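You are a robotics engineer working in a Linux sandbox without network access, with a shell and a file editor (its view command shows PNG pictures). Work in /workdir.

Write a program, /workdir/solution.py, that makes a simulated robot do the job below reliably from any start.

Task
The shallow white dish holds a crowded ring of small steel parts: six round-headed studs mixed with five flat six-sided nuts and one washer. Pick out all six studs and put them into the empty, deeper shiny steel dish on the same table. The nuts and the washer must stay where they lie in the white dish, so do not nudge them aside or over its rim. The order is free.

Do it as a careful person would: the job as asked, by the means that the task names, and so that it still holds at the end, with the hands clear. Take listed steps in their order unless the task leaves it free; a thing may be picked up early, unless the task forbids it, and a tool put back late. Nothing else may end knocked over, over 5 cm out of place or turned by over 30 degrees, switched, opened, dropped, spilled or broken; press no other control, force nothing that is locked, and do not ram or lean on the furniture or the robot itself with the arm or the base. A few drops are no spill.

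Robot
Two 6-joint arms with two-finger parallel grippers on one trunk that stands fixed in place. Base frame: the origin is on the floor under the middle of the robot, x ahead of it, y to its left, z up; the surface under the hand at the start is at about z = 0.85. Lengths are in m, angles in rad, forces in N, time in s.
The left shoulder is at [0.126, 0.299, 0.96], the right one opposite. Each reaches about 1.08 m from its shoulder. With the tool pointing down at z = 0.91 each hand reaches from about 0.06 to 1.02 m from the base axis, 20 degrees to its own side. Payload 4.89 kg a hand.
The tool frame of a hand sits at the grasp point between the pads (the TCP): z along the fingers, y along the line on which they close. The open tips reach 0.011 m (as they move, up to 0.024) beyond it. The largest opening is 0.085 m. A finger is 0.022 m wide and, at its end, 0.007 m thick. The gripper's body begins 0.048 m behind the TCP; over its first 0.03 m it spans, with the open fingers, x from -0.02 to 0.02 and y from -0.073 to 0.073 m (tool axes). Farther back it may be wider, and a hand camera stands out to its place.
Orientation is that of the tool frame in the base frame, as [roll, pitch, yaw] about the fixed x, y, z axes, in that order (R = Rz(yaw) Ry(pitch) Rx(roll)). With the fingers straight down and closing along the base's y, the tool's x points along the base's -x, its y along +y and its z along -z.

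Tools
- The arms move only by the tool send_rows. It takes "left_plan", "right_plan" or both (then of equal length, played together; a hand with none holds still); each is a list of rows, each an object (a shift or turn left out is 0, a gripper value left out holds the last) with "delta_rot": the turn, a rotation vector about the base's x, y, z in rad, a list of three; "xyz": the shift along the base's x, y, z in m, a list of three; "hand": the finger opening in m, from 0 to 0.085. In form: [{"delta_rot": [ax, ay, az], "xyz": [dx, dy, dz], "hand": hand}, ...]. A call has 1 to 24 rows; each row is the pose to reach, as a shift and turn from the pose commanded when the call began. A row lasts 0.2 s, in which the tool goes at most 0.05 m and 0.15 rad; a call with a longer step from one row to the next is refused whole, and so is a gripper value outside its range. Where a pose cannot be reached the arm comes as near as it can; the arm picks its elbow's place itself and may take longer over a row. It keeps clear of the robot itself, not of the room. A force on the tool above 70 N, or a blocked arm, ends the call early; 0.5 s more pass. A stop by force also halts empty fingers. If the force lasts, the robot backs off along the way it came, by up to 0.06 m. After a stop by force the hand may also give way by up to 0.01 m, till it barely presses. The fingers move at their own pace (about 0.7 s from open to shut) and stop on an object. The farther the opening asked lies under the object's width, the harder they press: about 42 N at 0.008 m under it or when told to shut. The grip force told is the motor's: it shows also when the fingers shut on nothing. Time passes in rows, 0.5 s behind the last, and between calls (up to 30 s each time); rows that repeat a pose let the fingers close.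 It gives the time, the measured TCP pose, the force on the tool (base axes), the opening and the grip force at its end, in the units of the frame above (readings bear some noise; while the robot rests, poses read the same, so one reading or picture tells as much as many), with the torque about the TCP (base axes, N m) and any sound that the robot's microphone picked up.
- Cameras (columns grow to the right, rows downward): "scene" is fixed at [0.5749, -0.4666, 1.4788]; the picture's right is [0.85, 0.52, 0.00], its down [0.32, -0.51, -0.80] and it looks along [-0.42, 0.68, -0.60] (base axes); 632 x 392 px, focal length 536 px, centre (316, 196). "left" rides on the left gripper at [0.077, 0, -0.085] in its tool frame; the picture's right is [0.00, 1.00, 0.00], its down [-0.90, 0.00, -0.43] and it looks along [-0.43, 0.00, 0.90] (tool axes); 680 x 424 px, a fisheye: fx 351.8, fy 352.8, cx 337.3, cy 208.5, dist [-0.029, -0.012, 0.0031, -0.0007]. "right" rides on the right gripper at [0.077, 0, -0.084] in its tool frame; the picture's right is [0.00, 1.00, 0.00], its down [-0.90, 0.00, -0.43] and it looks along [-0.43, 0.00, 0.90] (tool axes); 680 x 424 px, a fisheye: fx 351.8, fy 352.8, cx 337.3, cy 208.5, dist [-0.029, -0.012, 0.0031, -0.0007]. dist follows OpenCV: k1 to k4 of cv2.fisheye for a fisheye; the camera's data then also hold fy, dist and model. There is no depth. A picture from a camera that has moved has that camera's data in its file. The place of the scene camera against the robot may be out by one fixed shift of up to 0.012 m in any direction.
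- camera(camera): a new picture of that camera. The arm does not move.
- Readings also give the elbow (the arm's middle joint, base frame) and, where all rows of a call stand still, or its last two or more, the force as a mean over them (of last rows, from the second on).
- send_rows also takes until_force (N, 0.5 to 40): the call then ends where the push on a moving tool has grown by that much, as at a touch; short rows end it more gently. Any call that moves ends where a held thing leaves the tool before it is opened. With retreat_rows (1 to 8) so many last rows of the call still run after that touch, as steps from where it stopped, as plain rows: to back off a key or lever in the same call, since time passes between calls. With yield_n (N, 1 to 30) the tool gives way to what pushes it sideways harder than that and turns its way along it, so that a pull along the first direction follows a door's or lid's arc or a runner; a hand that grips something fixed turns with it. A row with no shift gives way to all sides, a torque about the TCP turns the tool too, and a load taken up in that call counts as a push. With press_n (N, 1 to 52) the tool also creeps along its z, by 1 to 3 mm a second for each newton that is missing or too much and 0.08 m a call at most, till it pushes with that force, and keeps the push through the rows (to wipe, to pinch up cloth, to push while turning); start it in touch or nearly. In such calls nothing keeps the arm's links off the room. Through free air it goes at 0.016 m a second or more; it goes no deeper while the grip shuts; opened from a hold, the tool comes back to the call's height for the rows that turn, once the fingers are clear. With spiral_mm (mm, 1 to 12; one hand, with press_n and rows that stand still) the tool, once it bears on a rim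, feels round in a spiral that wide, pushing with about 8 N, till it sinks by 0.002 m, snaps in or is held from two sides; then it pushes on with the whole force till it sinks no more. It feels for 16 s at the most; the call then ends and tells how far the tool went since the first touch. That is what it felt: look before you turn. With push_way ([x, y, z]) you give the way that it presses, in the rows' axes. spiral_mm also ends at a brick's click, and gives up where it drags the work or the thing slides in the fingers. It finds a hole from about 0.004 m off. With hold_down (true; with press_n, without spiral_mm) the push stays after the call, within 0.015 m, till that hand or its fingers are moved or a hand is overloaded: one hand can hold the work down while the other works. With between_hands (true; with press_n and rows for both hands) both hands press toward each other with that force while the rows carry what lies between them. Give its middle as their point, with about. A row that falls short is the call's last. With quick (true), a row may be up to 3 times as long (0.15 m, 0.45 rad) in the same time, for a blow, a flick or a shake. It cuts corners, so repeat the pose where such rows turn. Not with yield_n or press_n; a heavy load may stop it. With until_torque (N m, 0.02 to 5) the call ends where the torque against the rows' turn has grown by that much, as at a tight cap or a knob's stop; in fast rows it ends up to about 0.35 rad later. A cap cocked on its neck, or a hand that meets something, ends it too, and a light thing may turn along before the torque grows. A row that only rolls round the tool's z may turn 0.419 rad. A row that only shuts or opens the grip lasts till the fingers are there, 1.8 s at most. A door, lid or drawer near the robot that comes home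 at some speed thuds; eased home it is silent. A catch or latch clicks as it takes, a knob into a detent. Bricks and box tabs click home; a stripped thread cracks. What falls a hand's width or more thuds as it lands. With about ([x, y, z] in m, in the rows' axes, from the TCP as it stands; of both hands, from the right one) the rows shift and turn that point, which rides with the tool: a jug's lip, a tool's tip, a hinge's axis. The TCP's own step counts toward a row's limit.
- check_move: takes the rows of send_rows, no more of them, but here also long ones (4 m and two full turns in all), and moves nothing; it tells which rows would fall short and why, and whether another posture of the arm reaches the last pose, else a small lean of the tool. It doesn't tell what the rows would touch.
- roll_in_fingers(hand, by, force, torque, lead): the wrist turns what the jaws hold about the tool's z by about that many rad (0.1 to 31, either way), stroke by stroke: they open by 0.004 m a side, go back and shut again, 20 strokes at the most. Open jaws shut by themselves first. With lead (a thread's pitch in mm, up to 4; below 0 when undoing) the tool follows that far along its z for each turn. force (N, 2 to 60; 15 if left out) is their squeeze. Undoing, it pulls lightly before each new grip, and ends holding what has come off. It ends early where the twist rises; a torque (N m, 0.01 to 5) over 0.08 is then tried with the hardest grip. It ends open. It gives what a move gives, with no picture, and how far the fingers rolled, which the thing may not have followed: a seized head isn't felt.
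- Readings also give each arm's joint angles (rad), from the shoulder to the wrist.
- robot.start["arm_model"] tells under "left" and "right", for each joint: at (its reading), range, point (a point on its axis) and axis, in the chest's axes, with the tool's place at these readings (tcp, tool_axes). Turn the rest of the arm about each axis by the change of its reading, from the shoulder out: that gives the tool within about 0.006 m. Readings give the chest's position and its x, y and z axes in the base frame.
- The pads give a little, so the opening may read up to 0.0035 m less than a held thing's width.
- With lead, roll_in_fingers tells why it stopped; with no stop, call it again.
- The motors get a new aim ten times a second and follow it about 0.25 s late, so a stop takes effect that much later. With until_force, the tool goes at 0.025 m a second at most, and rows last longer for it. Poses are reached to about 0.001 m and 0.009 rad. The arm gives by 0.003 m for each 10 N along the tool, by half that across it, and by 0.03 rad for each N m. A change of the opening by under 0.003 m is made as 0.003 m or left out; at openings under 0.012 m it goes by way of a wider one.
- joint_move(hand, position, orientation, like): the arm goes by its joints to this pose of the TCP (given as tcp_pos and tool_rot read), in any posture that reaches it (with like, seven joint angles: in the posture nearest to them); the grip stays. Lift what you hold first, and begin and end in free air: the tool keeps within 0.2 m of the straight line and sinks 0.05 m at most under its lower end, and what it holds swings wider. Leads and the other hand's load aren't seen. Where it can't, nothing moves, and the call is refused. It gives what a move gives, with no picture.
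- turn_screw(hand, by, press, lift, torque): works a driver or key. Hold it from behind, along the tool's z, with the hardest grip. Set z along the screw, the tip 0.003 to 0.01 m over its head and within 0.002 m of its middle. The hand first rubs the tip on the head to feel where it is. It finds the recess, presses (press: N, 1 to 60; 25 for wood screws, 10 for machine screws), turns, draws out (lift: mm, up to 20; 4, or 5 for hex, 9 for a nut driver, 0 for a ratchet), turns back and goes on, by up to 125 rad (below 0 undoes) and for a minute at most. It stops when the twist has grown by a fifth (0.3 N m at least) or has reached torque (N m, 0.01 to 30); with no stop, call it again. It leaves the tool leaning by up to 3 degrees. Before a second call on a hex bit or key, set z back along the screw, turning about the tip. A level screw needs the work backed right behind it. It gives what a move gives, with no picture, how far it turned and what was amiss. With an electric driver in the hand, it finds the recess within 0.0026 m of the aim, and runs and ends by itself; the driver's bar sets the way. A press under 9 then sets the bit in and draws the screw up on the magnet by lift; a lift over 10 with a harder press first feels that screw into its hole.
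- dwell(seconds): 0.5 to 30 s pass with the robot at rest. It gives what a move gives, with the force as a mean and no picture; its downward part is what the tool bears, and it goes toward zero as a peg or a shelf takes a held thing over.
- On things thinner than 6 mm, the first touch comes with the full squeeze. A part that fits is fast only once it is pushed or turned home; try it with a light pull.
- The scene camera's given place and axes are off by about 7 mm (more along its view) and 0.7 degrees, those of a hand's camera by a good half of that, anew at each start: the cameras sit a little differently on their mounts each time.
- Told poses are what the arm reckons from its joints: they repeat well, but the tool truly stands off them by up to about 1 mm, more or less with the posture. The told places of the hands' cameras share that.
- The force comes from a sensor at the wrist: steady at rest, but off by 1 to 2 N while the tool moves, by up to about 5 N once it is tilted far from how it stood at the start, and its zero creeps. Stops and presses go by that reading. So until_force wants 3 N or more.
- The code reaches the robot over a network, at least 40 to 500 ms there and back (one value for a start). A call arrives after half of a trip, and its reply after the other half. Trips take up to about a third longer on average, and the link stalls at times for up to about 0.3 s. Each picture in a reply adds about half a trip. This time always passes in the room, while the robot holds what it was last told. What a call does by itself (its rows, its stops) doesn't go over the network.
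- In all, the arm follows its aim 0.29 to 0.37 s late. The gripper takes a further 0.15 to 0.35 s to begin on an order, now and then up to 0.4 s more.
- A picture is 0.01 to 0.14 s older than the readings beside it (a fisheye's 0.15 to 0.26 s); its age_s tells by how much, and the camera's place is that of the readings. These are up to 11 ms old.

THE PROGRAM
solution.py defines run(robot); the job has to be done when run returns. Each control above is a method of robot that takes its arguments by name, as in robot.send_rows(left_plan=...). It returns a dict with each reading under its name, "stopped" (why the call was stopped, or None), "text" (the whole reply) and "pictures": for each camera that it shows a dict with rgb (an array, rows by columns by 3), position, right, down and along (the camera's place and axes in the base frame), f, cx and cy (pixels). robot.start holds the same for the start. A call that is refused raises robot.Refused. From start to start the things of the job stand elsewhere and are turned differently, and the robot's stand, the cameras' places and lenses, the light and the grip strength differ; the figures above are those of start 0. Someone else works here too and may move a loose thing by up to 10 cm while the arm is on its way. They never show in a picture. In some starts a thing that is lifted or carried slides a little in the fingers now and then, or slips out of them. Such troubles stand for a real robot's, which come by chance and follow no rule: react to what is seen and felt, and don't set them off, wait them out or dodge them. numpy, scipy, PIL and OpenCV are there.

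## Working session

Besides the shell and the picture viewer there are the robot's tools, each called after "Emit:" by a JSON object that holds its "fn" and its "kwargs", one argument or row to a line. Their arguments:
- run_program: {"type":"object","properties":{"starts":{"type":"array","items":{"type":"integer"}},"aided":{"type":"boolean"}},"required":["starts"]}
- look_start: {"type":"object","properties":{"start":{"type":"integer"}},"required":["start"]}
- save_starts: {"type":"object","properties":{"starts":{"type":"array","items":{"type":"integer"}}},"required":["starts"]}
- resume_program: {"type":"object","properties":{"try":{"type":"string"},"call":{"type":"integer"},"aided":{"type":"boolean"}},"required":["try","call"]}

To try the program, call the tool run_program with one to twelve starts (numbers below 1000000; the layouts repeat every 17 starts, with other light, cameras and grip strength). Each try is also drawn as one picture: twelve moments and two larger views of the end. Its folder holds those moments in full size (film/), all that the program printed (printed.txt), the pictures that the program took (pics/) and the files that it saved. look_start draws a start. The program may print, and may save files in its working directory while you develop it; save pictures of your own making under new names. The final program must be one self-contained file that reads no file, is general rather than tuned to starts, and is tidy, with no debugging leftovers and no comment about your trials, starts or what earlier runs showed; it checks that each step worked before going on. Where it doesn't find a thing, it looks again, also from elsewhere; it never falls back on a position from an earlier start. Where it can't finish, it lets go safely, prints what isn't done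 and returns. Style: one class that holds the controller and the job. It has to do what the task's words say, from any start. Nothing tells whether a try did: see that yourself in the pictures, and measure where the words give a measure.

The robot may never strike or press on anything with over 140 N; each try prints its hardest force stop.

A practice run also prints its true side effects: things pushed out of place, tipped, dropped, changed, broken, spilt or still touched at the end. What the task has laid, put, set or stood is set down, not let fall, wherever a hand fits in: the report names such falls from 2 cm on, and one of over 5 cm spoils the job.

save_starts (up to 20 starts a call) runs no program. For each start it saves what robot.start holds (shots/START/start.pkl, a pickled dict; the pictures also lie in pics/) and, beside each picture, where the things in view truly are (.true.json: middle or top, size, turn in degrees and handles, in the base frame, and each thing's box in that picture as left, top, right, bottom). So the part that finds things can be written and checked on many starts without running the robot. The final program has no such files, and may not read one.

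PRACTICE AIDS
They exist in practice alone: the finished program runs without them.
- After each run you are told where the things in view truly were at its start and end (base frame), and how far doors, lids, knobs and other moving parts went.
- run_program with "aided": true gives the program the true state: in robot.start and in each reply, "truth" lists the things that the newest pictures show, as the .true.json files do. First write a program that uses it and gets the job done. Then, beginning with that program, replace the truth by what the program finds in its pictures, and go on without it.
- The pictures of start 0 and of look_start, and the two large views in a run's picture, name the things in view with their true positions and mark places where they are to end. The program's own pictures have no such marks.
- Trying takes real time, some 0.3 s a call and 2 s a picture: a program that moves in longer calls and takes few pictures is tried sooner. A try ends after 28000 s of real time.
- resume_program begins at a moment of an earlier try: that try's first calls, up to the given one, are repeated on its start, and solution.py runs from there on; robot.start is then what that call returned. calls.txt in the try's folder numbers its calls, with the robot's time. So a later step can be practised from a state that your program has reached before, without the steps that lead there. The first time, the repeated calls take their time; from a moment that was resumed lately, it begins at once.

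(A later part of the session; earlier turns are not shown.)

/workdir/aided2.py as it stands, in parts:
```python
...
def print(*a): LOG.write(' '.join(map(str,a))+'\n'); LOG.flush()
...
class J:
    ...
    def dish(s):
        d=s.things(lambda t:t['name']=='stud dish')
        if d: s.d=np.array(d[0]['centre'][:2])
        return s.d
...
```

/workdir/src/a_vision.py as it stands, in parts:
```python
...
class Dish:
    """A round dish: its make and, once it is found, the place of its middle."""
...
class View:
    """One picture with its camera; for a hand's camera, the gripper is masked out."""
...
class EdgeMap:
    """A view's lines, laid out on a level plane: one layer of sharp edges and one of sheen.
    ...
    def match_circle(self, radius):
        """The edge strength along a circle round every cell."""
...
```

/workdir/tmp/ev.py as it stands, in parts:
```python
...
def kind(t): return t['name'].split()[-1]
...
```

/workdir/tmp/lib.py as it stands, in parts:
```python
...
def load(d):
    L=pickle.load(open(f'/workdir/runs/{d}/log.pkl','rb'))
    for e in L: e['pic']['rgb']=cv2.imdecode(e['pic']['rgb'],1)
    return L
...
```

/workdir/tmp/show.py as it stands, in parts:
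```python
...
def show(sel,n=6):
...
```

```bash
cd /workdir && ls && cat src/a_vision.py
```

```text
aided.py
aided2.py
pics
runs
shots
solution.py
src
start0
tmp
"""Move the six studs from the white dish into the steel dish, leaving nuts and washer alone."""

import heapq
from dataclasses import dataclass

import cv2
import numpy as np
from numpy.lib.stride_tricks import sliding_window_view
from scipy.ndimage import map_coordinates
from scipy.optimize import least_squares, minimize
from scipy.spatial.transform import Rotation

UP = np.array([0.0, 0.0, 1.0])
TABLE = 0.85
import os
STEP,SSTEP,SFLOOR,SGAIN,SIG,NOISE=map(float,os.environ.get('PAR','0.0012 0.001 0.02 1 0.8 4').split())

# Stud: a flat round head with a small recess, on a thinner shank.
HEAD_RADIUS, HEAD_THICKNESS, RECESS_RADIUS = 0.00675, 0.005, 0.0018
SHANK_RADIUS, SHANK_LENGTH = 0.004, 0.0145
FOOT = HEAD_THICKNESS / 2 + SHANK_LENGTH  # from the head's middle to the shank's end
LYING_PITCH = np.arctan2(HEAD_RADIUS - SHANK_RADIUS, SHANK_LENGTH)
NUT_RADIUS, NUT_HOLE, NUT_HEIGHT = 0.0095, 0.004, 0.008
WASHER_RADIUS, WASHER_HOLE, WASHER_HEIGHT = 0.012, 0.00625, 0.0025

# Gripper, in the tool frame.
TIP, TIP_WIDE_OPEN = 0.0235, 0.011  # how far the fingertips reach beyond the TCP
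FINGER_WIDTH, FINGER_THICKNESS, WIDE_OPEN = 0.022, 0.0075, 0.085


@dataclass
class Dish:
    """A round dish: its make and, once it is found, the place of its middle."""

    name: str
    rim_radius: float
    rim_z: float
    floor_radius: float
    floor_z: float
    xy: np.ndarray = None


@dataclass
class Part:
    """A small part. A stud's point is the middle of its head, its axis runs from foot to head."""

    kind: str
    point: np.ndarray
    axis: np.ndarray
    score: float = 0.0

    @property
    def lying(self):
        return self.kind == "stud" and abs(self.axis[2]) < 0.99

    def discs(self):
        """The room that it takes, as rows of x, y, radius and top z."""
        x, y, z = self.point
        if self.kind == "nut":
            return np.array([[x, y, NUT_RADIUS, z + NUT_HEIGHT]])
        if self.kind == "washer":
            return np.array([[x, y, WASHER_RADIUS, z + WASHER_HEIGHT]])
        if not self.lying:
            return np.array([[x, y, HEAD_RADIUS, z + (HEAD_THICKNESS / 2 if self.axis[2] > 0 else FOOT)]])
        across = unit(np.cross(UP, self.axis))
        head = [(self.point + s * across, 0.0032, HEAD_RADIUS) for s in (-0.004, 0.0, 0.004)]
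        shank = [(self.point - s * self.axis, 0.0045, SHANK_RADIUS) for s in (0.005, 0.009, 0.0135)]
        return np.array([[p[0], p[1], radius, p[2] + rise] for p, radius, rise in head + shank])

    def outline(self, eye):
        """The lines that show from this eye: offsets from the point, tangents, and which are sheen."""
        if self.kind == "stud":
            return stud_outline(self.axis, unit(eye - self.point), self.lying)
        if self.kind == "washer":
            edges = [circle(WASHER_HOLE, WASHER_HEIGHT, 24), circle(WASHER_RADIUS, WASHER_HEIGHT, 36)]
        else:
            edges = [circle(NUT_HOLE, NUT_HEIGHT, 30), hexagon(np.arctan2(self.axis[1], self.axis[0]))]
        points, tangents = (np.concatenate(column) for column in zip(*edges))
        return points, tangents, np.zeros(len(points), int)


def unit(vector):
    return vector / max(np.linalg.norm(vector), 1e-12)


def heading(yaw, pitch=0.0):
    return np.array([np.cos(yaw) * np.cos(pitch), np.sin(yaw) * np.cos(pitch), np.sin(pitch)])


def circle(radius, z, count):
    """Points and tangents of a level circle."""
    angle = np.arange(count) * 2 * np.pi / count
    cos, sin, zero = np.cos(angle), np.sin(angle), np.zeros(count)
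    return np.c_[radius * cos, radius * sin, zero + z], np.c_[-sin, cos, zero]


def hexagon(yaw):
    """Points and tangents of a nut's six upper edges."""
    points, tangents = [], []
    for side in yaw + np.arange(6) * np.pi / 3:
        along = heading(side + np.pi / 2)
        for s in np.linspace(-0.0033, 0.0033, 4):
            points.append(0.87 * NUT_RADIUS * heading(side) + s * along + 0.85 * NUT_HEIGHT * UP)
            tangents.append(along)
    return np.array(points), np.array(tangents)


def stud_outline(axis, to_eye, with_sheen):
    """A stud's visible lines: the rims and flanks of two cylinders, and the sheen along them."""
    near = unit(to_eye - (to_eye @ axis) * axis + 1e-6)
    frame = np.array([near, np.cross(axis, near), axis])
    ray_near, _, ray_axis = frame @ to_eye + 1e-9
    half = HEAD_THICKNESS / 2
    cylinders = [(HEAD_RADIUS, -half, half), (SHANK_RADIUS, -FOOT, -half)]
    rims = [circle(HEAD_RADIUS, half, 36), circle(HEAD_RADIUS, -half, 36),
            circle(SHANK_RADIUS, -FOOT, 20), circle(RECESS_RADIUS, half, 12)]
    lines = [(points, tangents, np.zeros(len(points), int)) for points, tangents in rims]
    for radius, low, high in cylinders:
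        count = int((high - low) * ray_near / STEP)
        levels = low + (np.arange(count) + 0.5) * (high - low) / max(count, 1)
        stripes = np.linspace(-0.75, 0.75, int(radius / SSTEP)) if with_sheen else []
        for side in (-1.0, 1.0, *stripes):
            points = np.c_[0 * levels + radius * np.sqrt(1 - side ** 2), 0 * levels + radius * side, levels]
            lines.append((points, np.tile(UP, (count, 1)), np.full(count, int(abs(side) < 1))))
    points, tangents, sheen = (np.concatenate(column) for column in zip(*lines))
    shown = np.ones(len(points), bool)
    for radius, low, high in cylinders:
        chord = np.sqrt(np.maximum((0.98 * radius) ** 2 - points[:, 1] ** 2, 0.0))
        radial = (np.array([-chord, chord]) - points[:, 0]) / ray_near
        axial = np.sort((np.array([[low], [high]]) - points[:, 2]) / ray_axis, axis=0)
        enters = np.maximum(np.maximum(radial[0], axial[0]), 0.0)
        shown &= np.minimum(radial[1], axial[1]) - enters < 0.0003
    return points[shown] @ frame, tangents[shown] @ frame, sheen[shown]


class View:
    """One picture with its camera; for a hand's camera, the gripper is masked out."""

    def __init__(self, picture, mount=np.zeros(6), opening=None):
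        self.picture = picture
        self.grey = np.log(picture["rgb"].astype(np.float32).mean(axis=2) + 20.0)
        self.free = np.zeros(self.grey.shape, np.float32)
        self.free[2:-2, 2:-2] = 1.0
        self.remount(mount)
        if opening is not None:
            self.mask_gripper(opening)

    def remount(self, mount):
        """Correct the told camera pose by a shift and a turn in the camera's own axes."""
        told = np.array([self.picture[key] for key in ("right", "down", "along")], float)
        self.eye = np.array(self.picture["position"], float) + mount[:3] @ told
        self.axes = Rotation.from_rotvec(mount[3:]).as_matrix() @ told

    def mask_gripper(self, opening):
        tool_to_camera = np.array([[0.0, 1.0, 0.0], [-0.903, 0.0, -0.43], [-0.43, 0.0, 0.903]])
        tip = np.interp(opening, [0.04, WIDE_OPEN], [TIP, TIP_WIDE_OPEN]) + 0.006
        inner = opening / 2 - 0.006 if opening > 0.02 else 0.0
        corners = np.array([[x, y, z] for x in (-0.016, 0.016)
                            for y, z in ((inner, tip), (opening / 2 + 0.016, tip), (inner, -0.08), (0.12, -0.045))])
        for side in (-1, 1):
            seen = (corners * [1, side, 1] - [0.077, 0.0, -0.085]) @ tool_to_camera.T
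            cv2.fillConvexPoly(self.free, cv2.convexHull(self.pixels(seen).astype(np.int32)), 0.0)

    def pixels(self, seen):
        """Pixels of points that are given in the camera's axes."""
        lens = self.picture
        if lens.get("model") == "fisheye":
            radius = np.maximum(np.hypot(seen[..., 0], seen[..., 1]), 1e-9)
            angle = np.minimum(np.arctan2(radius, seen[..., 2]), 1.5)
            scale = angle * np.polyval([*lens["dist"][::-1], 1.0], angle ** 2) / radius
        else:
            scale = 1.0 / np.maximum(seen[..., 2], 1e-3)
        return np.stack([lens["cx"] + lens["f"] * seen[..., 0] * scale,
                         lens["cy"] + lens.get("fy", lens["f"]) * seen[..., 1] * scale], axis=-1)

    def sample(self, points):
        """Brightness at a 2-D array of base-frame points, and whether each is in sight."""
        where = self.pixels((points - self.eye) @ self.axes.T).astype(np.float32)
        return (cv2.remap(self.grey, where, None, cv2.INTER_CUBIC, borderMode=cv2.BORDER_REPLICATE),
                cv2.remap(self.free, where, None, cv2.INTER_LINEAR) > 0.99)


class EdgeMap:
    """A view's lines, laid out on a level plane: one layer of sharp edges and one of sheen.

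    Each cell holds a line's strength with its doubled direction as a complex number, so that
    it does not matter whether shiny steel looks brighter or darker than its ground.
    """

    def __init__(self, view, low, high, z, cell):
        self.eye, self.low, self.z, self.cell = view.eye, np.array(low, float), z, cell
        xs, ys = (a + cell * np.arange(int(round((b - a) / cell))) for a, b in zip(low, high))
        self.grey, seen = view.sample(np.stack(np.meshgrid(xs, ys, [z]), axis=-1)[:, :, 0])
        self.seen = cv2.erode(seen.astype(np.float32), np.ones((5, 5), np.uint8))
        dy, dx = np.gradient(blur(self.grey, SIG))
        energy = dx * dx + dy * dy
        noise = NOISE * np.median(energy[seen]) + 1e-5 if seen.any() else 1.0
        tensor = np.dstack([dx * dx - dy * dy, 2 * dx * dy]) * self.seen[..., None]
        edges = tensor / (blur(energy, 2.0) + noise)[..., None]
        sheen = SGAIN * blur(tensor, 1.0) / (blur(energy, 1.0) + noise + SFLOOR ** 2)[..., None]
        layers = np.array([edges - blur(edges, 3.0), sheen])
        self.layers = ((layers[..., 0] + 1j * layers[..., 1]) * self.seen).astype(np.complex64)

    def trace(self, part):
        """Where a part's lines fall in this map, as (layer, row, column), and their weighted directions."""
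        offsets, tangents, layer = part.outline(self.eye)
        rays = part.point + offsets - self.eye
        cells = ((self.eye + rays * (self.z - self.eye[2]) / rays[:, 2:])[:, :2] - self.low) / self.cell
        flat = tangents - rays * tangents[:, 2:] / rays[:, 2:]
        along = flat[:, 0] + 1j * flat[:, 1]
        length = np.minimum(np.abs(along), 1.0)
        return np.array([layer, cells[:, 1], cells[:, 0]]), -np.exp(-2j * np.angle(along)) * length / length.sum()

    def match(self, part):
        """The strength of the lines where a part would show them, and the share of them in sight."""
        where, directions = self.trace(part)
        return (float((map_coordinates(self.layers, where, order=1) @ directions).real),
                float(map_coordinates(self.seen, where[1:], order=1) @ np.abs(directions)))

    def match_tile(self, part, size):
        """The same for a square of shifts around the part's place, by whole cells."""
        where, directions = self.trace(part)
        layer, row, column = np.rint(where).astype(int)
        row, column = (np.clip(a - size // 2, 0, b - size) for a, b in zip((row, column), self.seen.shape))
        lines = sliding_window_view(self.layers, (size, size), axis=(1, 2))[layer, row, column]
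        seen = sliding_window_view(self.seen, (size, size))[row, column]
        return (np.einsum("i,ijk", directions.astype(np.complex64), lines).real,
                np.einsum("i,ijk", np.abs(directions).astype(np.float32), seen))

    def erase(self, part):
        """Take out the lines that a part accounts for."""
        rest = np.ones(self.seen.shape, np.uint8)
        for row, column in np.rint(self.trace(part)[0][1:]).T:
            cv2.circle(rest, (int(column), int(row)), 4, 0, -1)
        self.layers *= rest

    def match_circle(self, radius):
        """The edge strength along a circle round every cell."""
        cells = radius / self.cell
        x, y = np.meshgrid(*[np.arange(-int(cells) - 3, int(cells) + 4)] * 2)
        ring = np.exp(-0.5 * ((np.hypot(x, y) - cells) / 0.7) ** 2)
        kernel = (ring / ring.sum() * np.exp(2j * np.arctan2(y, x))).astype(np.complex64)
        return sum(cv2.filter2D(take(self.layers[0]).copy(), -1, take(kernel).copy(), borderType=cv2.BORDER_CONSTANT)
                   for take in (np.real, np.imag))


def blur(image, sigma):
    return cv2.GaussianBlur(image, (0, 0), sigma)


def resting_poses(floor_z, studs_only=False):
    """The ways in which a part can rest on a level floor, as (kind, height, axis)."""
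    lying_z = floor_z + HEAD_RADIUS * np.cos(LYING_PITCH) + HEAD_THICKNESS / 2 * np.sin(LYING_PITCH)
    poses = [("stud", floor_z + FOOT, UP), ("stud", floor_z + HEAD_THICKNESS / 2, -UP)]
    poses += [("stud", lying_z, heading(yaw, LYING_PITCH)) for yaw in np.radians(np.arange(0, 360, 12))]
    if not studs_only:
        poses += [("stud", floor_z + 0.015, heading(yaw, np.pi / 4)) for yaw in np.radians(np.arange(0, 360, 20))]
        poses += [("nut", floor_z, heading(yaw)) for yaw in np.radians([0, 15, 30, 45])]
        poses += [("washer", floor_z, UP)]
    return poses


def edge_maps(views, xy, reach, floor_z):
    """Fine edge maps of the square round xy, at about the height of the small parts."""
    return [EdgeMap(view, xy - reach - 0.05, xy + reach + 0.05, floor_z + 0.01, 0.0005) for view in views]


def agreement(matches):
    """One score from the (strength, share in sight) of several views."""
    strength, share = np.sum(matches, axis=0)
    return strength / np.maximum(share, 0.8 * min(len(matches), 2))


def fit(part, maps):
    """Shift a part, and turn and tip a lying stud, until it fits the pictures best."""
    yaw, pitch = np.arctan2(part.axis[1], part.axis[0]), np.arcsin(part.axis[2])
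    count = 2 if not part.lying else 3 if len(maps) == 1 else 5

    def moved(step):
        x, y, turn, z, tip = np.r_[step, np.zeros(5 - count)]
        axis = heading(yaw + 0.1 * turn, pitch + 0.1 * tip) if part.lying else part.axis
        return Part(part.kind, part.point + 0.001 * np.array([x, y, z]), axis)

    def misfit(step):
        return 0.004 * np.sum(step[3:] ** 2) - agreement([edge_map.match(moved(step)) for edge_map in maps])

    simplex = np.vstack([np.zeros(count), 0.6 * np.eye(count)])
    best = minimize(misfit, simplex[0], method="Nelder-Mead",
                    options={"initial_simplex": simplex, "xatol": 0.15, "fatol": 0.005})
    fitted = moved(best.x)
    fitted.score = -best.fun
    return fitted


def find_parts(maps, xy, reach, poses, least):
    """The parts within reach of xy that score at least so much, the clearest first."""
    size, cell = 60, maps[0].cell
    count = int(np.ceil(2 * reach / (size * cell)))
    steps = (np.arange(count) - (count - 1) / 2) * size * cell
    shifts = np.stack(np.meshgrid(*[(np.arange(size) - size // 2) * cell] * 2), axis=-1)
    queue = []
    for middle in xy + np.array([[dx, dy] for dx in steps for dy in steps]):
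        inside = np.linalg.norm(middle + shifts - xy, axis=-1) <= reach
        for kind, z, axis in poses if inside.any() else []:
            part = Part(kind, np.array([*middle, z]), axis)
            scores = agreement([edge_map.match_tile(part, size) for edge_map in maps]) * inside
            peaks = (scores >= 0.85 * least) & (scores == cv2.dilate(scores, np.ones((9, 9), np.uint8)))
            for shift, score in zip(shifts[peaks], scores[peaks]):
                heapq.heappush(queue, (-score, len(queue), Part(kind, np.array([*(middle + shift), z]), axis)))
    parts = []
    while queue:
        _, number, candidate = heapq.heappop(queue)
        score = agreement([edge_map.match(candidate) for edge_map in maps])
        if score < 0.85 * least:
            continue
        if queue and score < -queue[0][0]:
            heapq.heappush(queue, (-score, number, candidate))
            continue
        part = fit(candidate, maps)
        if part.score >= least:
            parts.append(part)
            for edge_map in maps:
                edge_map.erase(part)
    return parts


def find_rim(view, dish, low, high, cell):
    """The best place for a dish within a rectangle, and its score."""
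    margin = dish.rim_radius + 10 * cell
    rim = EdgeMap(view, np.array(low) - margin, np.array(high) + margin, dish.rim_z, cell)
    edge = int(margin / cell)
    scores = rim.match_circle(dish.rim_radius)[edge:-edge, edge:-edge]
    row, column = np.unravel_index(scores.argmax(), scores.shape)
    return rim.low + (np.array([column, row]) + edge) * cell, float(scores.max())


def rim_rays(view, dish, xy, band):
    """Rays, in the camera's axes, to the bright rim's outer edge."""
    outward = circle(1.0, 0.0, 180)[0]
    radii = dish.rim_radius + np.arange(-band, band, 0.0002)
    points = np.array([*xy, dish.rim_z]) + outward[:, None] * radii[:, None]
    grey, seen = view.sample(points)
    edge = (grey[:, :-4] - grey[:, 4:]).argmax(axis=1) + 2
    return (points[np.arange(len(points)), edge][seen.all(axis=1)] - view.eye) @ view.axes.T


def calibrate(views, dish):
    """Fit the hand camera's mount and the dish's place to its rim, seen from several sides.

    Returns both, and the median misfit of the rim in metres.
    """
    places = [find_rim(view, dish, dish.xy - 0.04, dish.xy + 0.04, 0.002)[0] for view in views]
    state = np.r_[np.zeros(6), np.mean(places, axis=0)]

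    def misfits(trial):
        errors = []
        for view, rays in zip(views, edges):
            view.remount(trial[:6])
            rays = rays @ view.axes
            hits = view.eye[:2] + rays[:, :2] * (dish.rim_z - view.eye[2]) / rays[:, 2:]
            errors.append((np.linalg.norm(hits - trial[6:], axis=1) - dish.rim_radius) / 0.0005)
        return np.concatenate(errors + [trial[:3] / 0.002, trial[3:6] / 0.003])

    for band in (0.007, 0.003):
        edges = [rim_rays(view, dish, xy, band) for view, xy in zip(views, places)]
        state = least_squares(misfits, state, loss="soft_l1", x_scale=0.001).x
        misfit = 0.0005 * np.median(np.abs(misfits(state)))
        places = [state[6:]] * len(views)
    return state[:6], state[6:], misfit
```

```bash
cd /workdir && cat aided.py && cat tmp/lib.py && cat tmp/ev.py && cat tmp/show.py && ls runs tmp
```

```text
import numpy as np, pickle, cv2
from scipy.spatial.transform import Rotation as Rot
def R_of(yaw,tilt=0.0):
    return Rot.from_euler('z',yaw)*Rot.from_euler('y',tilt)*Rot.from_matrix(np.diag([-1.,1,-1]))
def rz(yaw,v): return np.array([np.cos(yaw)*v[0]-np.sin(yaw)*v[1],np.sin(yaw)*v[0]+np.cos(yaw)*v[1]])
class J:
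    def __init__(s,robot):
        s.r=robot; s.st=robot.start; s.log=[]; s.cmd={h:s.pose(h) for h in('left','right')}; s.T=robot.start['truth']; s.prev=None
    def pose(s,h): return np.array(s.st[h+'_tcp_pos']),Rot.from_euler('xyz',s.st[h+'_tool_rot'])
    def note(s,T):
        s.T=T
        cur=[(t['name'],np.array(t['centre']),t.get('tilt')) for t in T if 'size' in t and (t['size'][0]<0.03 or 'dish' in t['name'])]
        if s.prev:
            for n,c,tl in cur:
                same=[np.linalg.norm(c-c2) for n2,c2,_ in s.prev if n2==n]
                if same and min(same)>0.0025 and np.linalg.norm(c[:2]-s.pose(s.h)[0][:2])>0.012 and sum(n2==n for n2,_,_ in s.prev)>=sum(n2==n for n2,_,_ in cur):
                    print('  MOVED',n,c,tl,'by',round(min(same),3),'t',s.st['time'],'tcp',s.pose(s.h)[0])
        s.prev=cur
    def go(s,p,yaw=None,hand=None,h=None,tilt=0.0,hold=1,**kw):
        h=h or s.h
        p0,R0=s.cmd[h]; p=np.array(p,float); d=p-p0
        R=R0 if yaw is None else R_of(yaw,tilt)
        w=(R*R0.inv()).as_rotvec()
        n=int(max(1,np.ceil(np.linalg.norm(d)/0.04),np.ceil(np.linalg.norm(w)/0.14)))
        rows=[dict(xyz=list(d*min(k,n)/n),delta_rot=list(w*min(k,n)/n)) for k in range(1,min(24,n+hold)+1)]
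        if hand is not None:
            for r in rows: r['hand']=hand
        s.st=s.r.send_rows(**{h+'_plan':rows},**kw)
        p1,R1=s.pose(h)
        s.cmd[h]=(p,R)
        if s.st['stopped'] or np.linalg.norm(p1-p)>0.003: s.cmd[h]=(p1,R1); print('  !',[l for l in s.st['text'].split('\n')[17:] if 'chest' not in l and 'allow' not in l])
        print('go',np.round(p,4),'err',np.round(p1-p,4),np.round((R1*R.inv()).as_rotvec(),3),s.st['time'],s.st[h+'_opening'],s.st[h+'_wrist_force'])
        s.note(s.st['truth'])
    def grip(s,w):
        s.st=s.r.send_rows(**{s.h+'_plan':[dict(hand=w)]}); print('grip',w,s.st[s.h+'_opening'],s.st[s.h+'_grasp_force'],s.st[s.h+'_wrist_force'],s.st['time'])
        s.note(s.st['truth'])
    def shot(s,tag,cam=None):
        cam=cam or s.h
        r=s.r.camera(camera=cam); pic=dict(r['pictures'][cam]); pic['rgb']=cv2.imencode('.png',pic['rgb'])[1]
        s.log.append(dict(tag=tag,cam=cam,pic=pic,truth=[t for t in r['truth'] if 'size' in t],st={k:v for k,v in s.st.items() if k not in('truth','pictures','text','arm_model')}))
        s.note(r['truth'])
    def things(s,f): return [t for t in s.T if 'size' in t and f(t)]
    def studs(s): return s.things(lambda t:t['name'].endswith(' stud'))
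    def dish(s):
        d=s.things(lambda t:t['name']=='stud dish')
        if d: s.d=np.array(d[0]['centre'][:2])
        return s.d
    def white(s):
        n=s.things(lambda t:t['name'] in('nut','washer'))
        if len(n)==6: s.c=np.mean([t['centre'][:2] for t in n],0)
        return s.c
    def begin(j):
        c,d=j.white(),j.dish()
        j.h,o,sg=('left','right',-1) if c[1]+d[1]>-0.05 else ('right','left',1)
        p,R=j.pose(o)
        j.go([0.38,p[1],1.22],h=o)
        j.go([0.36,sg*0.55,1.22],h=o)
        j.go([0.15,sg*0.83,1.22],h=o)
        j.go([-0.1,sg*0.87,1.22],h=o)
        j.go([*c,1.12],0,0.085); j.shot('hi')
        for yaw in(1.2,-1.2,0):
            c=j.white(); j.go([*(c+rz(yaw,[0.02,0])),1.0],yaw); j.shot('cal')
    def job(j):
        j.begin()
        spots=[(x,y) for x in(0.025,0,-0.025) for y in(-0.017,0.017)]
        for k in range(8):
            c=j.white(); j.go([c[0]+0.02,c[1],1.0],0,0.028); j.shot('over')
            c=j.white(); S=[t for t in j.studs() if np.linalg.norm(t['centre'][:2]-j.dish())>0.07 and t['tilt']<10]
            if not S or not spots: break
            p=np.array(S[0]['centre'][:2]); a=np.arctan2(*(p-c)[::-1])+np.pi/2; yaw=(a+np.pi/2)%np.pi-np.pi/2
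            j.go([*p,0.915],yaw); j.shot('pre')
            p2=min((np.array(t['centre'][:2]) for t in j.studs()),key=lambda q:np.linalg.norm(q-p))
            if np.linalg.norm(p2-p)>0.003: continue
            j.go([*p,0.882],yaw); j.grip(0.0)
            j.go([*p,0.94],yaw); j.shot('held')
            print('  held',[(t['centre'],t['tilt']) for t in j.studs() if t['centre'][2]>0.89])
            if j.st[j.h+'_opening']<0.004: j.grip(0.028); continue
            d=j.dish(); j.go([*d,0.95],0)
            if j.st[j.h+'_opening']<0.004: j.shot('lost'); j.go(j.cmd[j.h][0]+[0,0,0.05],0,0.085); j.shot('lost');continue
            j.shot('steel'); d=j.dish(); q=d+spots.pop(0)
            j.go([*q,0.95],0,hold=0);j.go([*q,0.895],0); j.go([*q,0.872],0,until_force=3,hold=0); j.grip(0.024); j.go([*q,0.95],0); j.shot('put')
            print('  placed',[(t['centre'],t['tilt']) for t in j.studs() if np.linalg.norm(t['centre'][:2]-q)<0.02])
        for yaw in (0.8,-0.8):
            j.go([*(j.dish()+rz(yaw,[0.02,0])),0.98],yaw,0.085); j.shot('end')
def run(robot):
    j=J(robot)
    try: j.job()
    finally:
        pickle.dump(j.log,open('log.pkl','wb')); print('.'*1600)
import pickle,cv2,numpy as np,glob
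def load(d):
    L=pickle.load(open(f'/workdir/runs/{d}/log.pkl','rb'))
    for e in L: e['pic']['rgb']=cv2.imdecode(e['pic']['rgb'],1)
    return L
def proj(p,X):
    X=np.asarray(X,float); A=np.array([p['right'],p['down'],p['along']]); c=(X-p['position'])@A.T
    if p.get('model')=='fisheye':
        r=np.hypot(c[...,0],c[...,1]); th=np.arctan2(r,c[...,2]); k=p['dist']; t2=th*th
        s=th*(1+t2*(k[0]+t2*(k[1]+t2*(k[2]+t2*k[3]))))/np.maximum(r,1e-9)
    else: s=1/c[...,2]
    return np.stack([p['cx']+p['f']*c[...,0]*s,p['cy']+p.get('fy',p['f'])*c[...,1]*s],-1)
def crop(p,X,half=40,z=4):
    u=proj(p,X); im=cv2.getRectSubPix(np.ascontiguousarray(p['rgb'][:,:,::-1]),(2*half,2*half),(float(u[0]),float(u[1])))
    return cv2.resize(im,None,fx=z,fy=z,interpolation=cv2.INTER_CUBIC)
def sheet(ims,n,fn='/workdir/tmp/z.png'):
    ims=list(ims)
    while len(ims)%n: ims.append(np.zeros_like(ims[0]))
    cv2.imwrite(fn,np.vstack([np.hstack(ims[k:k+n]) for k in range(0,len(ims),n)]))
import sys,time,os; sys.path.insert(0,'../src')
from lib import *; import a_vision as A; from a_vision import *
from multiprocessing import Pool
cv2.setNumThreads(1)
np.set_printoptions(precision=2,suppress=True,linewidth=150)
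def white(xy=None): return Dish('white',0.0948,0.8725,0.085,0.854,xy)
def opening(e): return e['st'][e['cam']+'_opening']
def kind(t): return t['name'].split()[-1]
def cal(L):
    V=[View(e['pic'],opening=opening(e)) for e in L[:4]]
    c=np.mean([t['centre'][:2] for t in L[0]['truth'] if t['size'][0]<0.03],0)
    m,xy,r=calibrate(V,white(c+0.005)); return m,xy,r,c
def label(p): return p.kind+('' if p.kind!='stud' else 'L' if p.lying else 'U' if p.axis[2]>0 else 'I')
def sets(L,xy):
    out=[('white',L[1:4],xy,1)]
    for k,e in enumerate(L):
        if 'at' in e and 'at' not in L[k-1]: out.append((e['tag'],L[k:k+3],e['at'],k))
    return out
FL={'white':0.854,'table':0.85,'steel':0.864}; RE={'white':0.082,'table':0.075,'steel':0.052}
def one(d):
    L=load(d); m,xy,r,c=cal(L); rows=[]
    for tag,S,at,k in sets(L,xy):
        V=[View(e['pic'],m,opening(e)) for e in S]
        P=find_parts(edge_maps(V,at,RE[tag],FL[tag]),at,RE[tag],resting_poses(FL[tag],tag!='white'),0.18)
        T=[t for t in S[-1]['truth'] if t['size'][0]<0.03 and np.linalg.norm(t['centre'][:2]-at)<RE[tag]+0.008]
        dishes=[(np.array(t['centre'][:2]),0.08) for t in S[-1]['truth'] if t['name']=='stud dish']+[(c,0.1)]
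        off=lambda q: tag=='table' and any(np.linalg.norm(q-a)<b for a,b in dishes)
        T=[t for t in T if not off(np.array(t['centre'][:2]))]
        used=set()
        for p in P:
            if off(p.point[:2]): continue
            mid=p.point-(0.00725*p.axis if p.kind=='stud' else 0)
            ok=[j for j,t in enumerate(T) if j not in used and kind(t)==p.kind and np.linalg.norm(t['centre'][:2]-mid[:2])<0.004 and (p.kind!='stud' or abs(np.degrees(np.arccos(p.axis[2]))-t['tilt'])<40)]
            if ok: used.add(ok[0])
            rows.append((d,k,tag,'T' if ok else 'F',label(p),p.score,p))
        for j,t in enumerate(T):
            if j not in used and np.linalg.norm(t['centre'][:2]-at)<RE[tag]-0.008: rows.append((d,k,tag,'M',kind(t)+str(t['tilt']),0,t['centre']))
    return rows
def report(rows):
    for tag in FL:
        for tf in 'TF':
            for lab in('studU','studL','studI','nut','washer'):
                s=np.sort([r[5] for r in rows if r[2:5]==(tag,tf,lab)])
                if len(s): print(tag,tf,lab,len(s),*(( s[:4],'med',np.median(s).round(2)) if tf=='T' else (s[::-1][:4],)))
    print('miss',[(r[0][4:],r[1],r[2],r[4]) for r in rows if r[3]=='M'])
if __name__=='__main__':
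    D=[f'005_start{i}' for i in(6,7,8,9,10,11,18,30)]
    with Pool(2) as p: rows=sum(p.map(one,D,1),[])
    pickle.dump(rows,open('rows.pkl','wb')); report(rows)
from ev import *
def draw(v,parts,X,half=0.022,px=240):
    g=np.linspace(-half,half,px); P=np.stack(np.meshgrid(X[0]+g,X[1]+g,[X[2]]),-1)[:,:,0]
    im=cv2.remap(v.picture['rgb'][:,:,::-1],v.pixels((P-v.eye)@v.axes.T).astype(np.float32),None,cv2.INTER_CUBIC)
    im=cv2.normalize(im,None,0,255,cv2.NORM_MINMAX)
    for p in parts:
        r=p.point+p.outline(v.eye)[0]-v.eye; q=(v.eye+r*(X[2]-v.eye[2])/r[:,2:])[:,:2]
        for u in (q-X[:2]+half)/(2*half)*(px-1): cv2.circle(im,tuple(int(round(a)) for a in u),1,(0,0,255),-1)
    return im
def show(sel,n=6):
    ims=[];C={}
    for r in sel:
        if r[0] not in C: L=load(r[0]); C[r[0]]=(L,cal(L)[0])
        L,m=C[r[0]]
        for e in L[r[1]:r[1]+3]:
            v=View(e['pic'],m)
            im=draw(v,[] if r[3]=='M' else [r[6]],np.array(r[6]) if r[3]=='M' else r[6].point-0.007*r[6].axis*r[6].lying,px=200)
            cv2.putText(im,f'{r[0][9:]}/{r[1]} {r[3]} {r[4]} {r[5]:.2f}',(2,12),0,0.42,(0,255,0),1); ims.append(im)
    sheet(ims,9)
runs:
002_start0
003_start0
003_start2
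004_start0
004_start1
004_start2
004_start3
004_start4
004_start5
005_start10
005_start11
005_start18
005_start30
005_start6
005_start7
005_start8
005_start9

tmp:
all_left.png
all_right.png
all_scene.png
c1.py
c2.py
c3.py
ev.py
lib.py
m.py
rows.pkl
show.py
t.py
vis.py
z.png
z2.png
```

```bash
cd /workdir/tmp && export OMP_NUM_THREADS=1 OPENBLAS_NUM_THREADS=1 && cat > t.py <<'E'
from show import *
rows=pickle.load(open('rows.pkl','rb'))
F=sorted([r for r in rows if r[3]=='F'],key=lambda r:-r[5])[:9]
T=sorted([r for r in rows if r[3]=='T' and r[4][:4]=='stud'],key=lambda r:r[5])[:9]
M=[r for r in rows if r[3]=='M'][:3]
show(F+T+M)
E
python t.py
```

```text
(no output)
```

View /workdir/tmp/z.png

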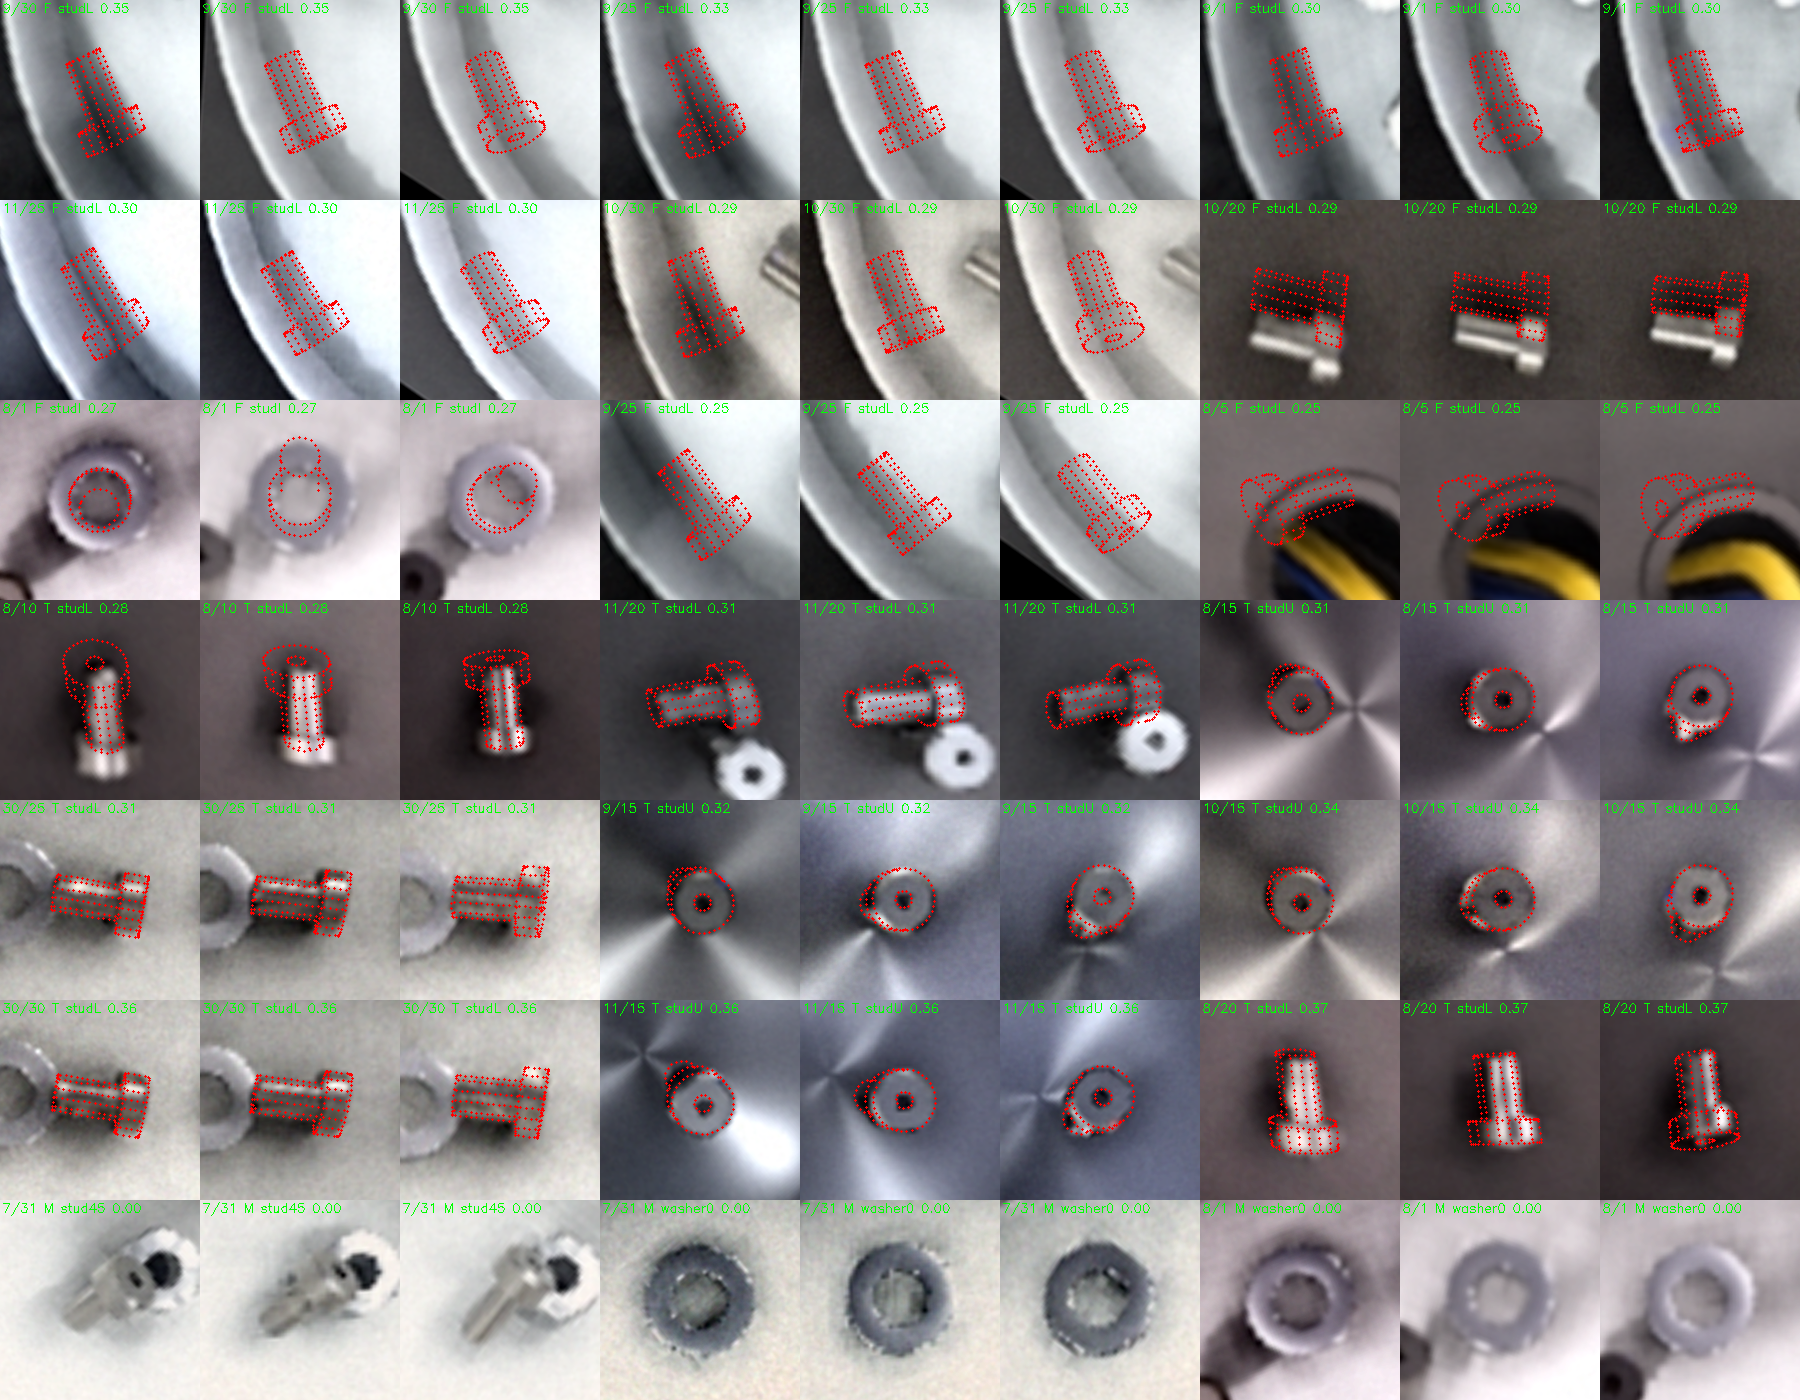

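```bash
cd /workdir/tmp && export OMP_NUM_THREADS=1 OPENBLAS_NUM_THREADS=1 && cat > d.py <<'E'
from ev import *
import json
W=Dish('white',0.0948,0.8725,0.085,0.854); S=Dish('steel',0.075,0.892,0.058,0.864)
def smap(view,dish,low,high,cell,circles):
    margin=dish.rim_radius+10*cell; edge=int(margin/cell); out=[]
    for r,z in circles:
        m=EdgeMap(view,np.array(low)-margin,np.array(high)+margin,z,cell)
        out.append(m.match_circle(r)[edge:-edge,edge:-edge])
    return out,m.low+edge*cell
for k in range(17):
    st=pickle.load(open(f'../shots/{k}/start.pkl','rb'))
    fn=glob.glob(f'../shots/{k}/**/*scene.true.json',recursive=True)[0]; T=json.load(open(fn))
    T=T if isinstance(T,list) else T[[a for a in T if isinstance(T[a],list)][0]]
    c=np.mean([t['centre'][:2] for t in T if 'size' in t and t['size'][0]<0.03 and kind(t) in('nut','stud','washer')],0)
    d=[t['centre'][:2] for t in T if t['name']=='stud dish']
    line=f'{k:2d}'
    for D,tr in((W,c),(S,d[0] if d else [9,9])):
        for cam in('scene','left','right'):
            v=View(st['pictures'][cam],opening=None if cam=='scene' else 0.085); cell=0.002
            o,low=smap(v,D,(0.2,-0.65),(0.62,0.6),cell,[(D.rim_radius,D.rim_z)])
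            s=o[0]; X=low+np.stack(np.meshgrid(np.arange(s.shape[1]),np.arange(s.shape[0])),-1)*cell
            near=np.linalg.norm(X-tr,axis=-1)<0.035
            line+=f' {cam[0]} {(s*near).max():.2f}/{(s*~near).max():.2f}'
        line+=' |'
    print(line)
E
python d.py
```

```text
 0 s 1.36/0.38 l 0.69/0.25 r 0.59/0.21 | s 1.08/0.45 l 0.74/0.26 r 0.94/0.32 |
 1 s 1.31/0.22 l 0.74/0.14 r 0.90/0.19 | s 0.94/0.53 l 0.00/0.27 r 0.67/0.25 |
 2 s 1.17/0.36 l 0.79/0.14 r 1.25/0.20 | s 0.63/0.45 l 0.00/0.27 r 0.90/0.28 |
 3 s 1.04/0.21 l 0.77/0.16 r 0.89/0.18 | s 1.13/0.28 l 0.44/0.27 r 0.47/0.25 |
 4 s 0.76/0.27 l 0.80/0.18 r 0.89/0.18 | s 1.05/0.35 l 0.43/0.26 r 0.44/0.30 |
 5 s 1.10/0.20 l 0.40/0.18 r 1.04/0.18 | s 0.95/0.29 l 0.40/0.30 r 0.69/0.33 |
 6 s 0.75/0.24 l 0.94/0.19 r 1.12/0.17 | s 0.99/0.35 l 0.74/0.30 r 0.95/0.28 |
 7 s 1.13/0.18 l 0.69/0.17 r 0.81/0.19 | s 0.45/0.25 l 0.13/0.26 r 0.61/0.30 |
 8 s 1.26/0.23 l 0.77/0.14 r 1.00/0.19 | s 1.02/0.48 l 0.00/0.27 r 1.16/0.30 |
 9 s 1.01/0.21 l 0.86/0.15 r 1.14/0.19 | s 1.02/0.30 l 0.19/0.28 r 1.05/0.28 |
10 s 1.17/0.22 l 0.67/0.21 r 0.42/0.12 | s 0.68/0.26 l 0.37/0.29 r 0.00/0.23 |
11 s 0.74/0.23 l 1.11/0.13 r 1.17/0.26 | s 0.47/0.23 l 0.00/0.30 r 0.93/0.27 |
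12 s 1.26/0.25 l 0.60/0.16 r 0.56/0.22 | s 1.12/0.27 l 0.39/0.27 r 0.63/0.27 |
13 s 1.31/0.28 l 0.93/0.15 r 0.81/0.18 | s 1.15/0.28 l 0.00/0.29 r 0.47/0.46 |
14 s 0.68/0.23 l 0.83/0.19 r 0.58/0.18 | s 0.86/0.29 l 0.64/0.29 r 0.10/0.40 |
15 s 1.19/0.19 l 0.78/0.22 r 0.69/0.18 | s 0.91/0.25 l 1.02/0.31 r 0.79/0.30 |
16 s 1.16/0.21 l 1.01/0.16 r 0.78/0.19 | s 0.98/0.27 l 0.43/0.36 r 0.83/0.28 |
```

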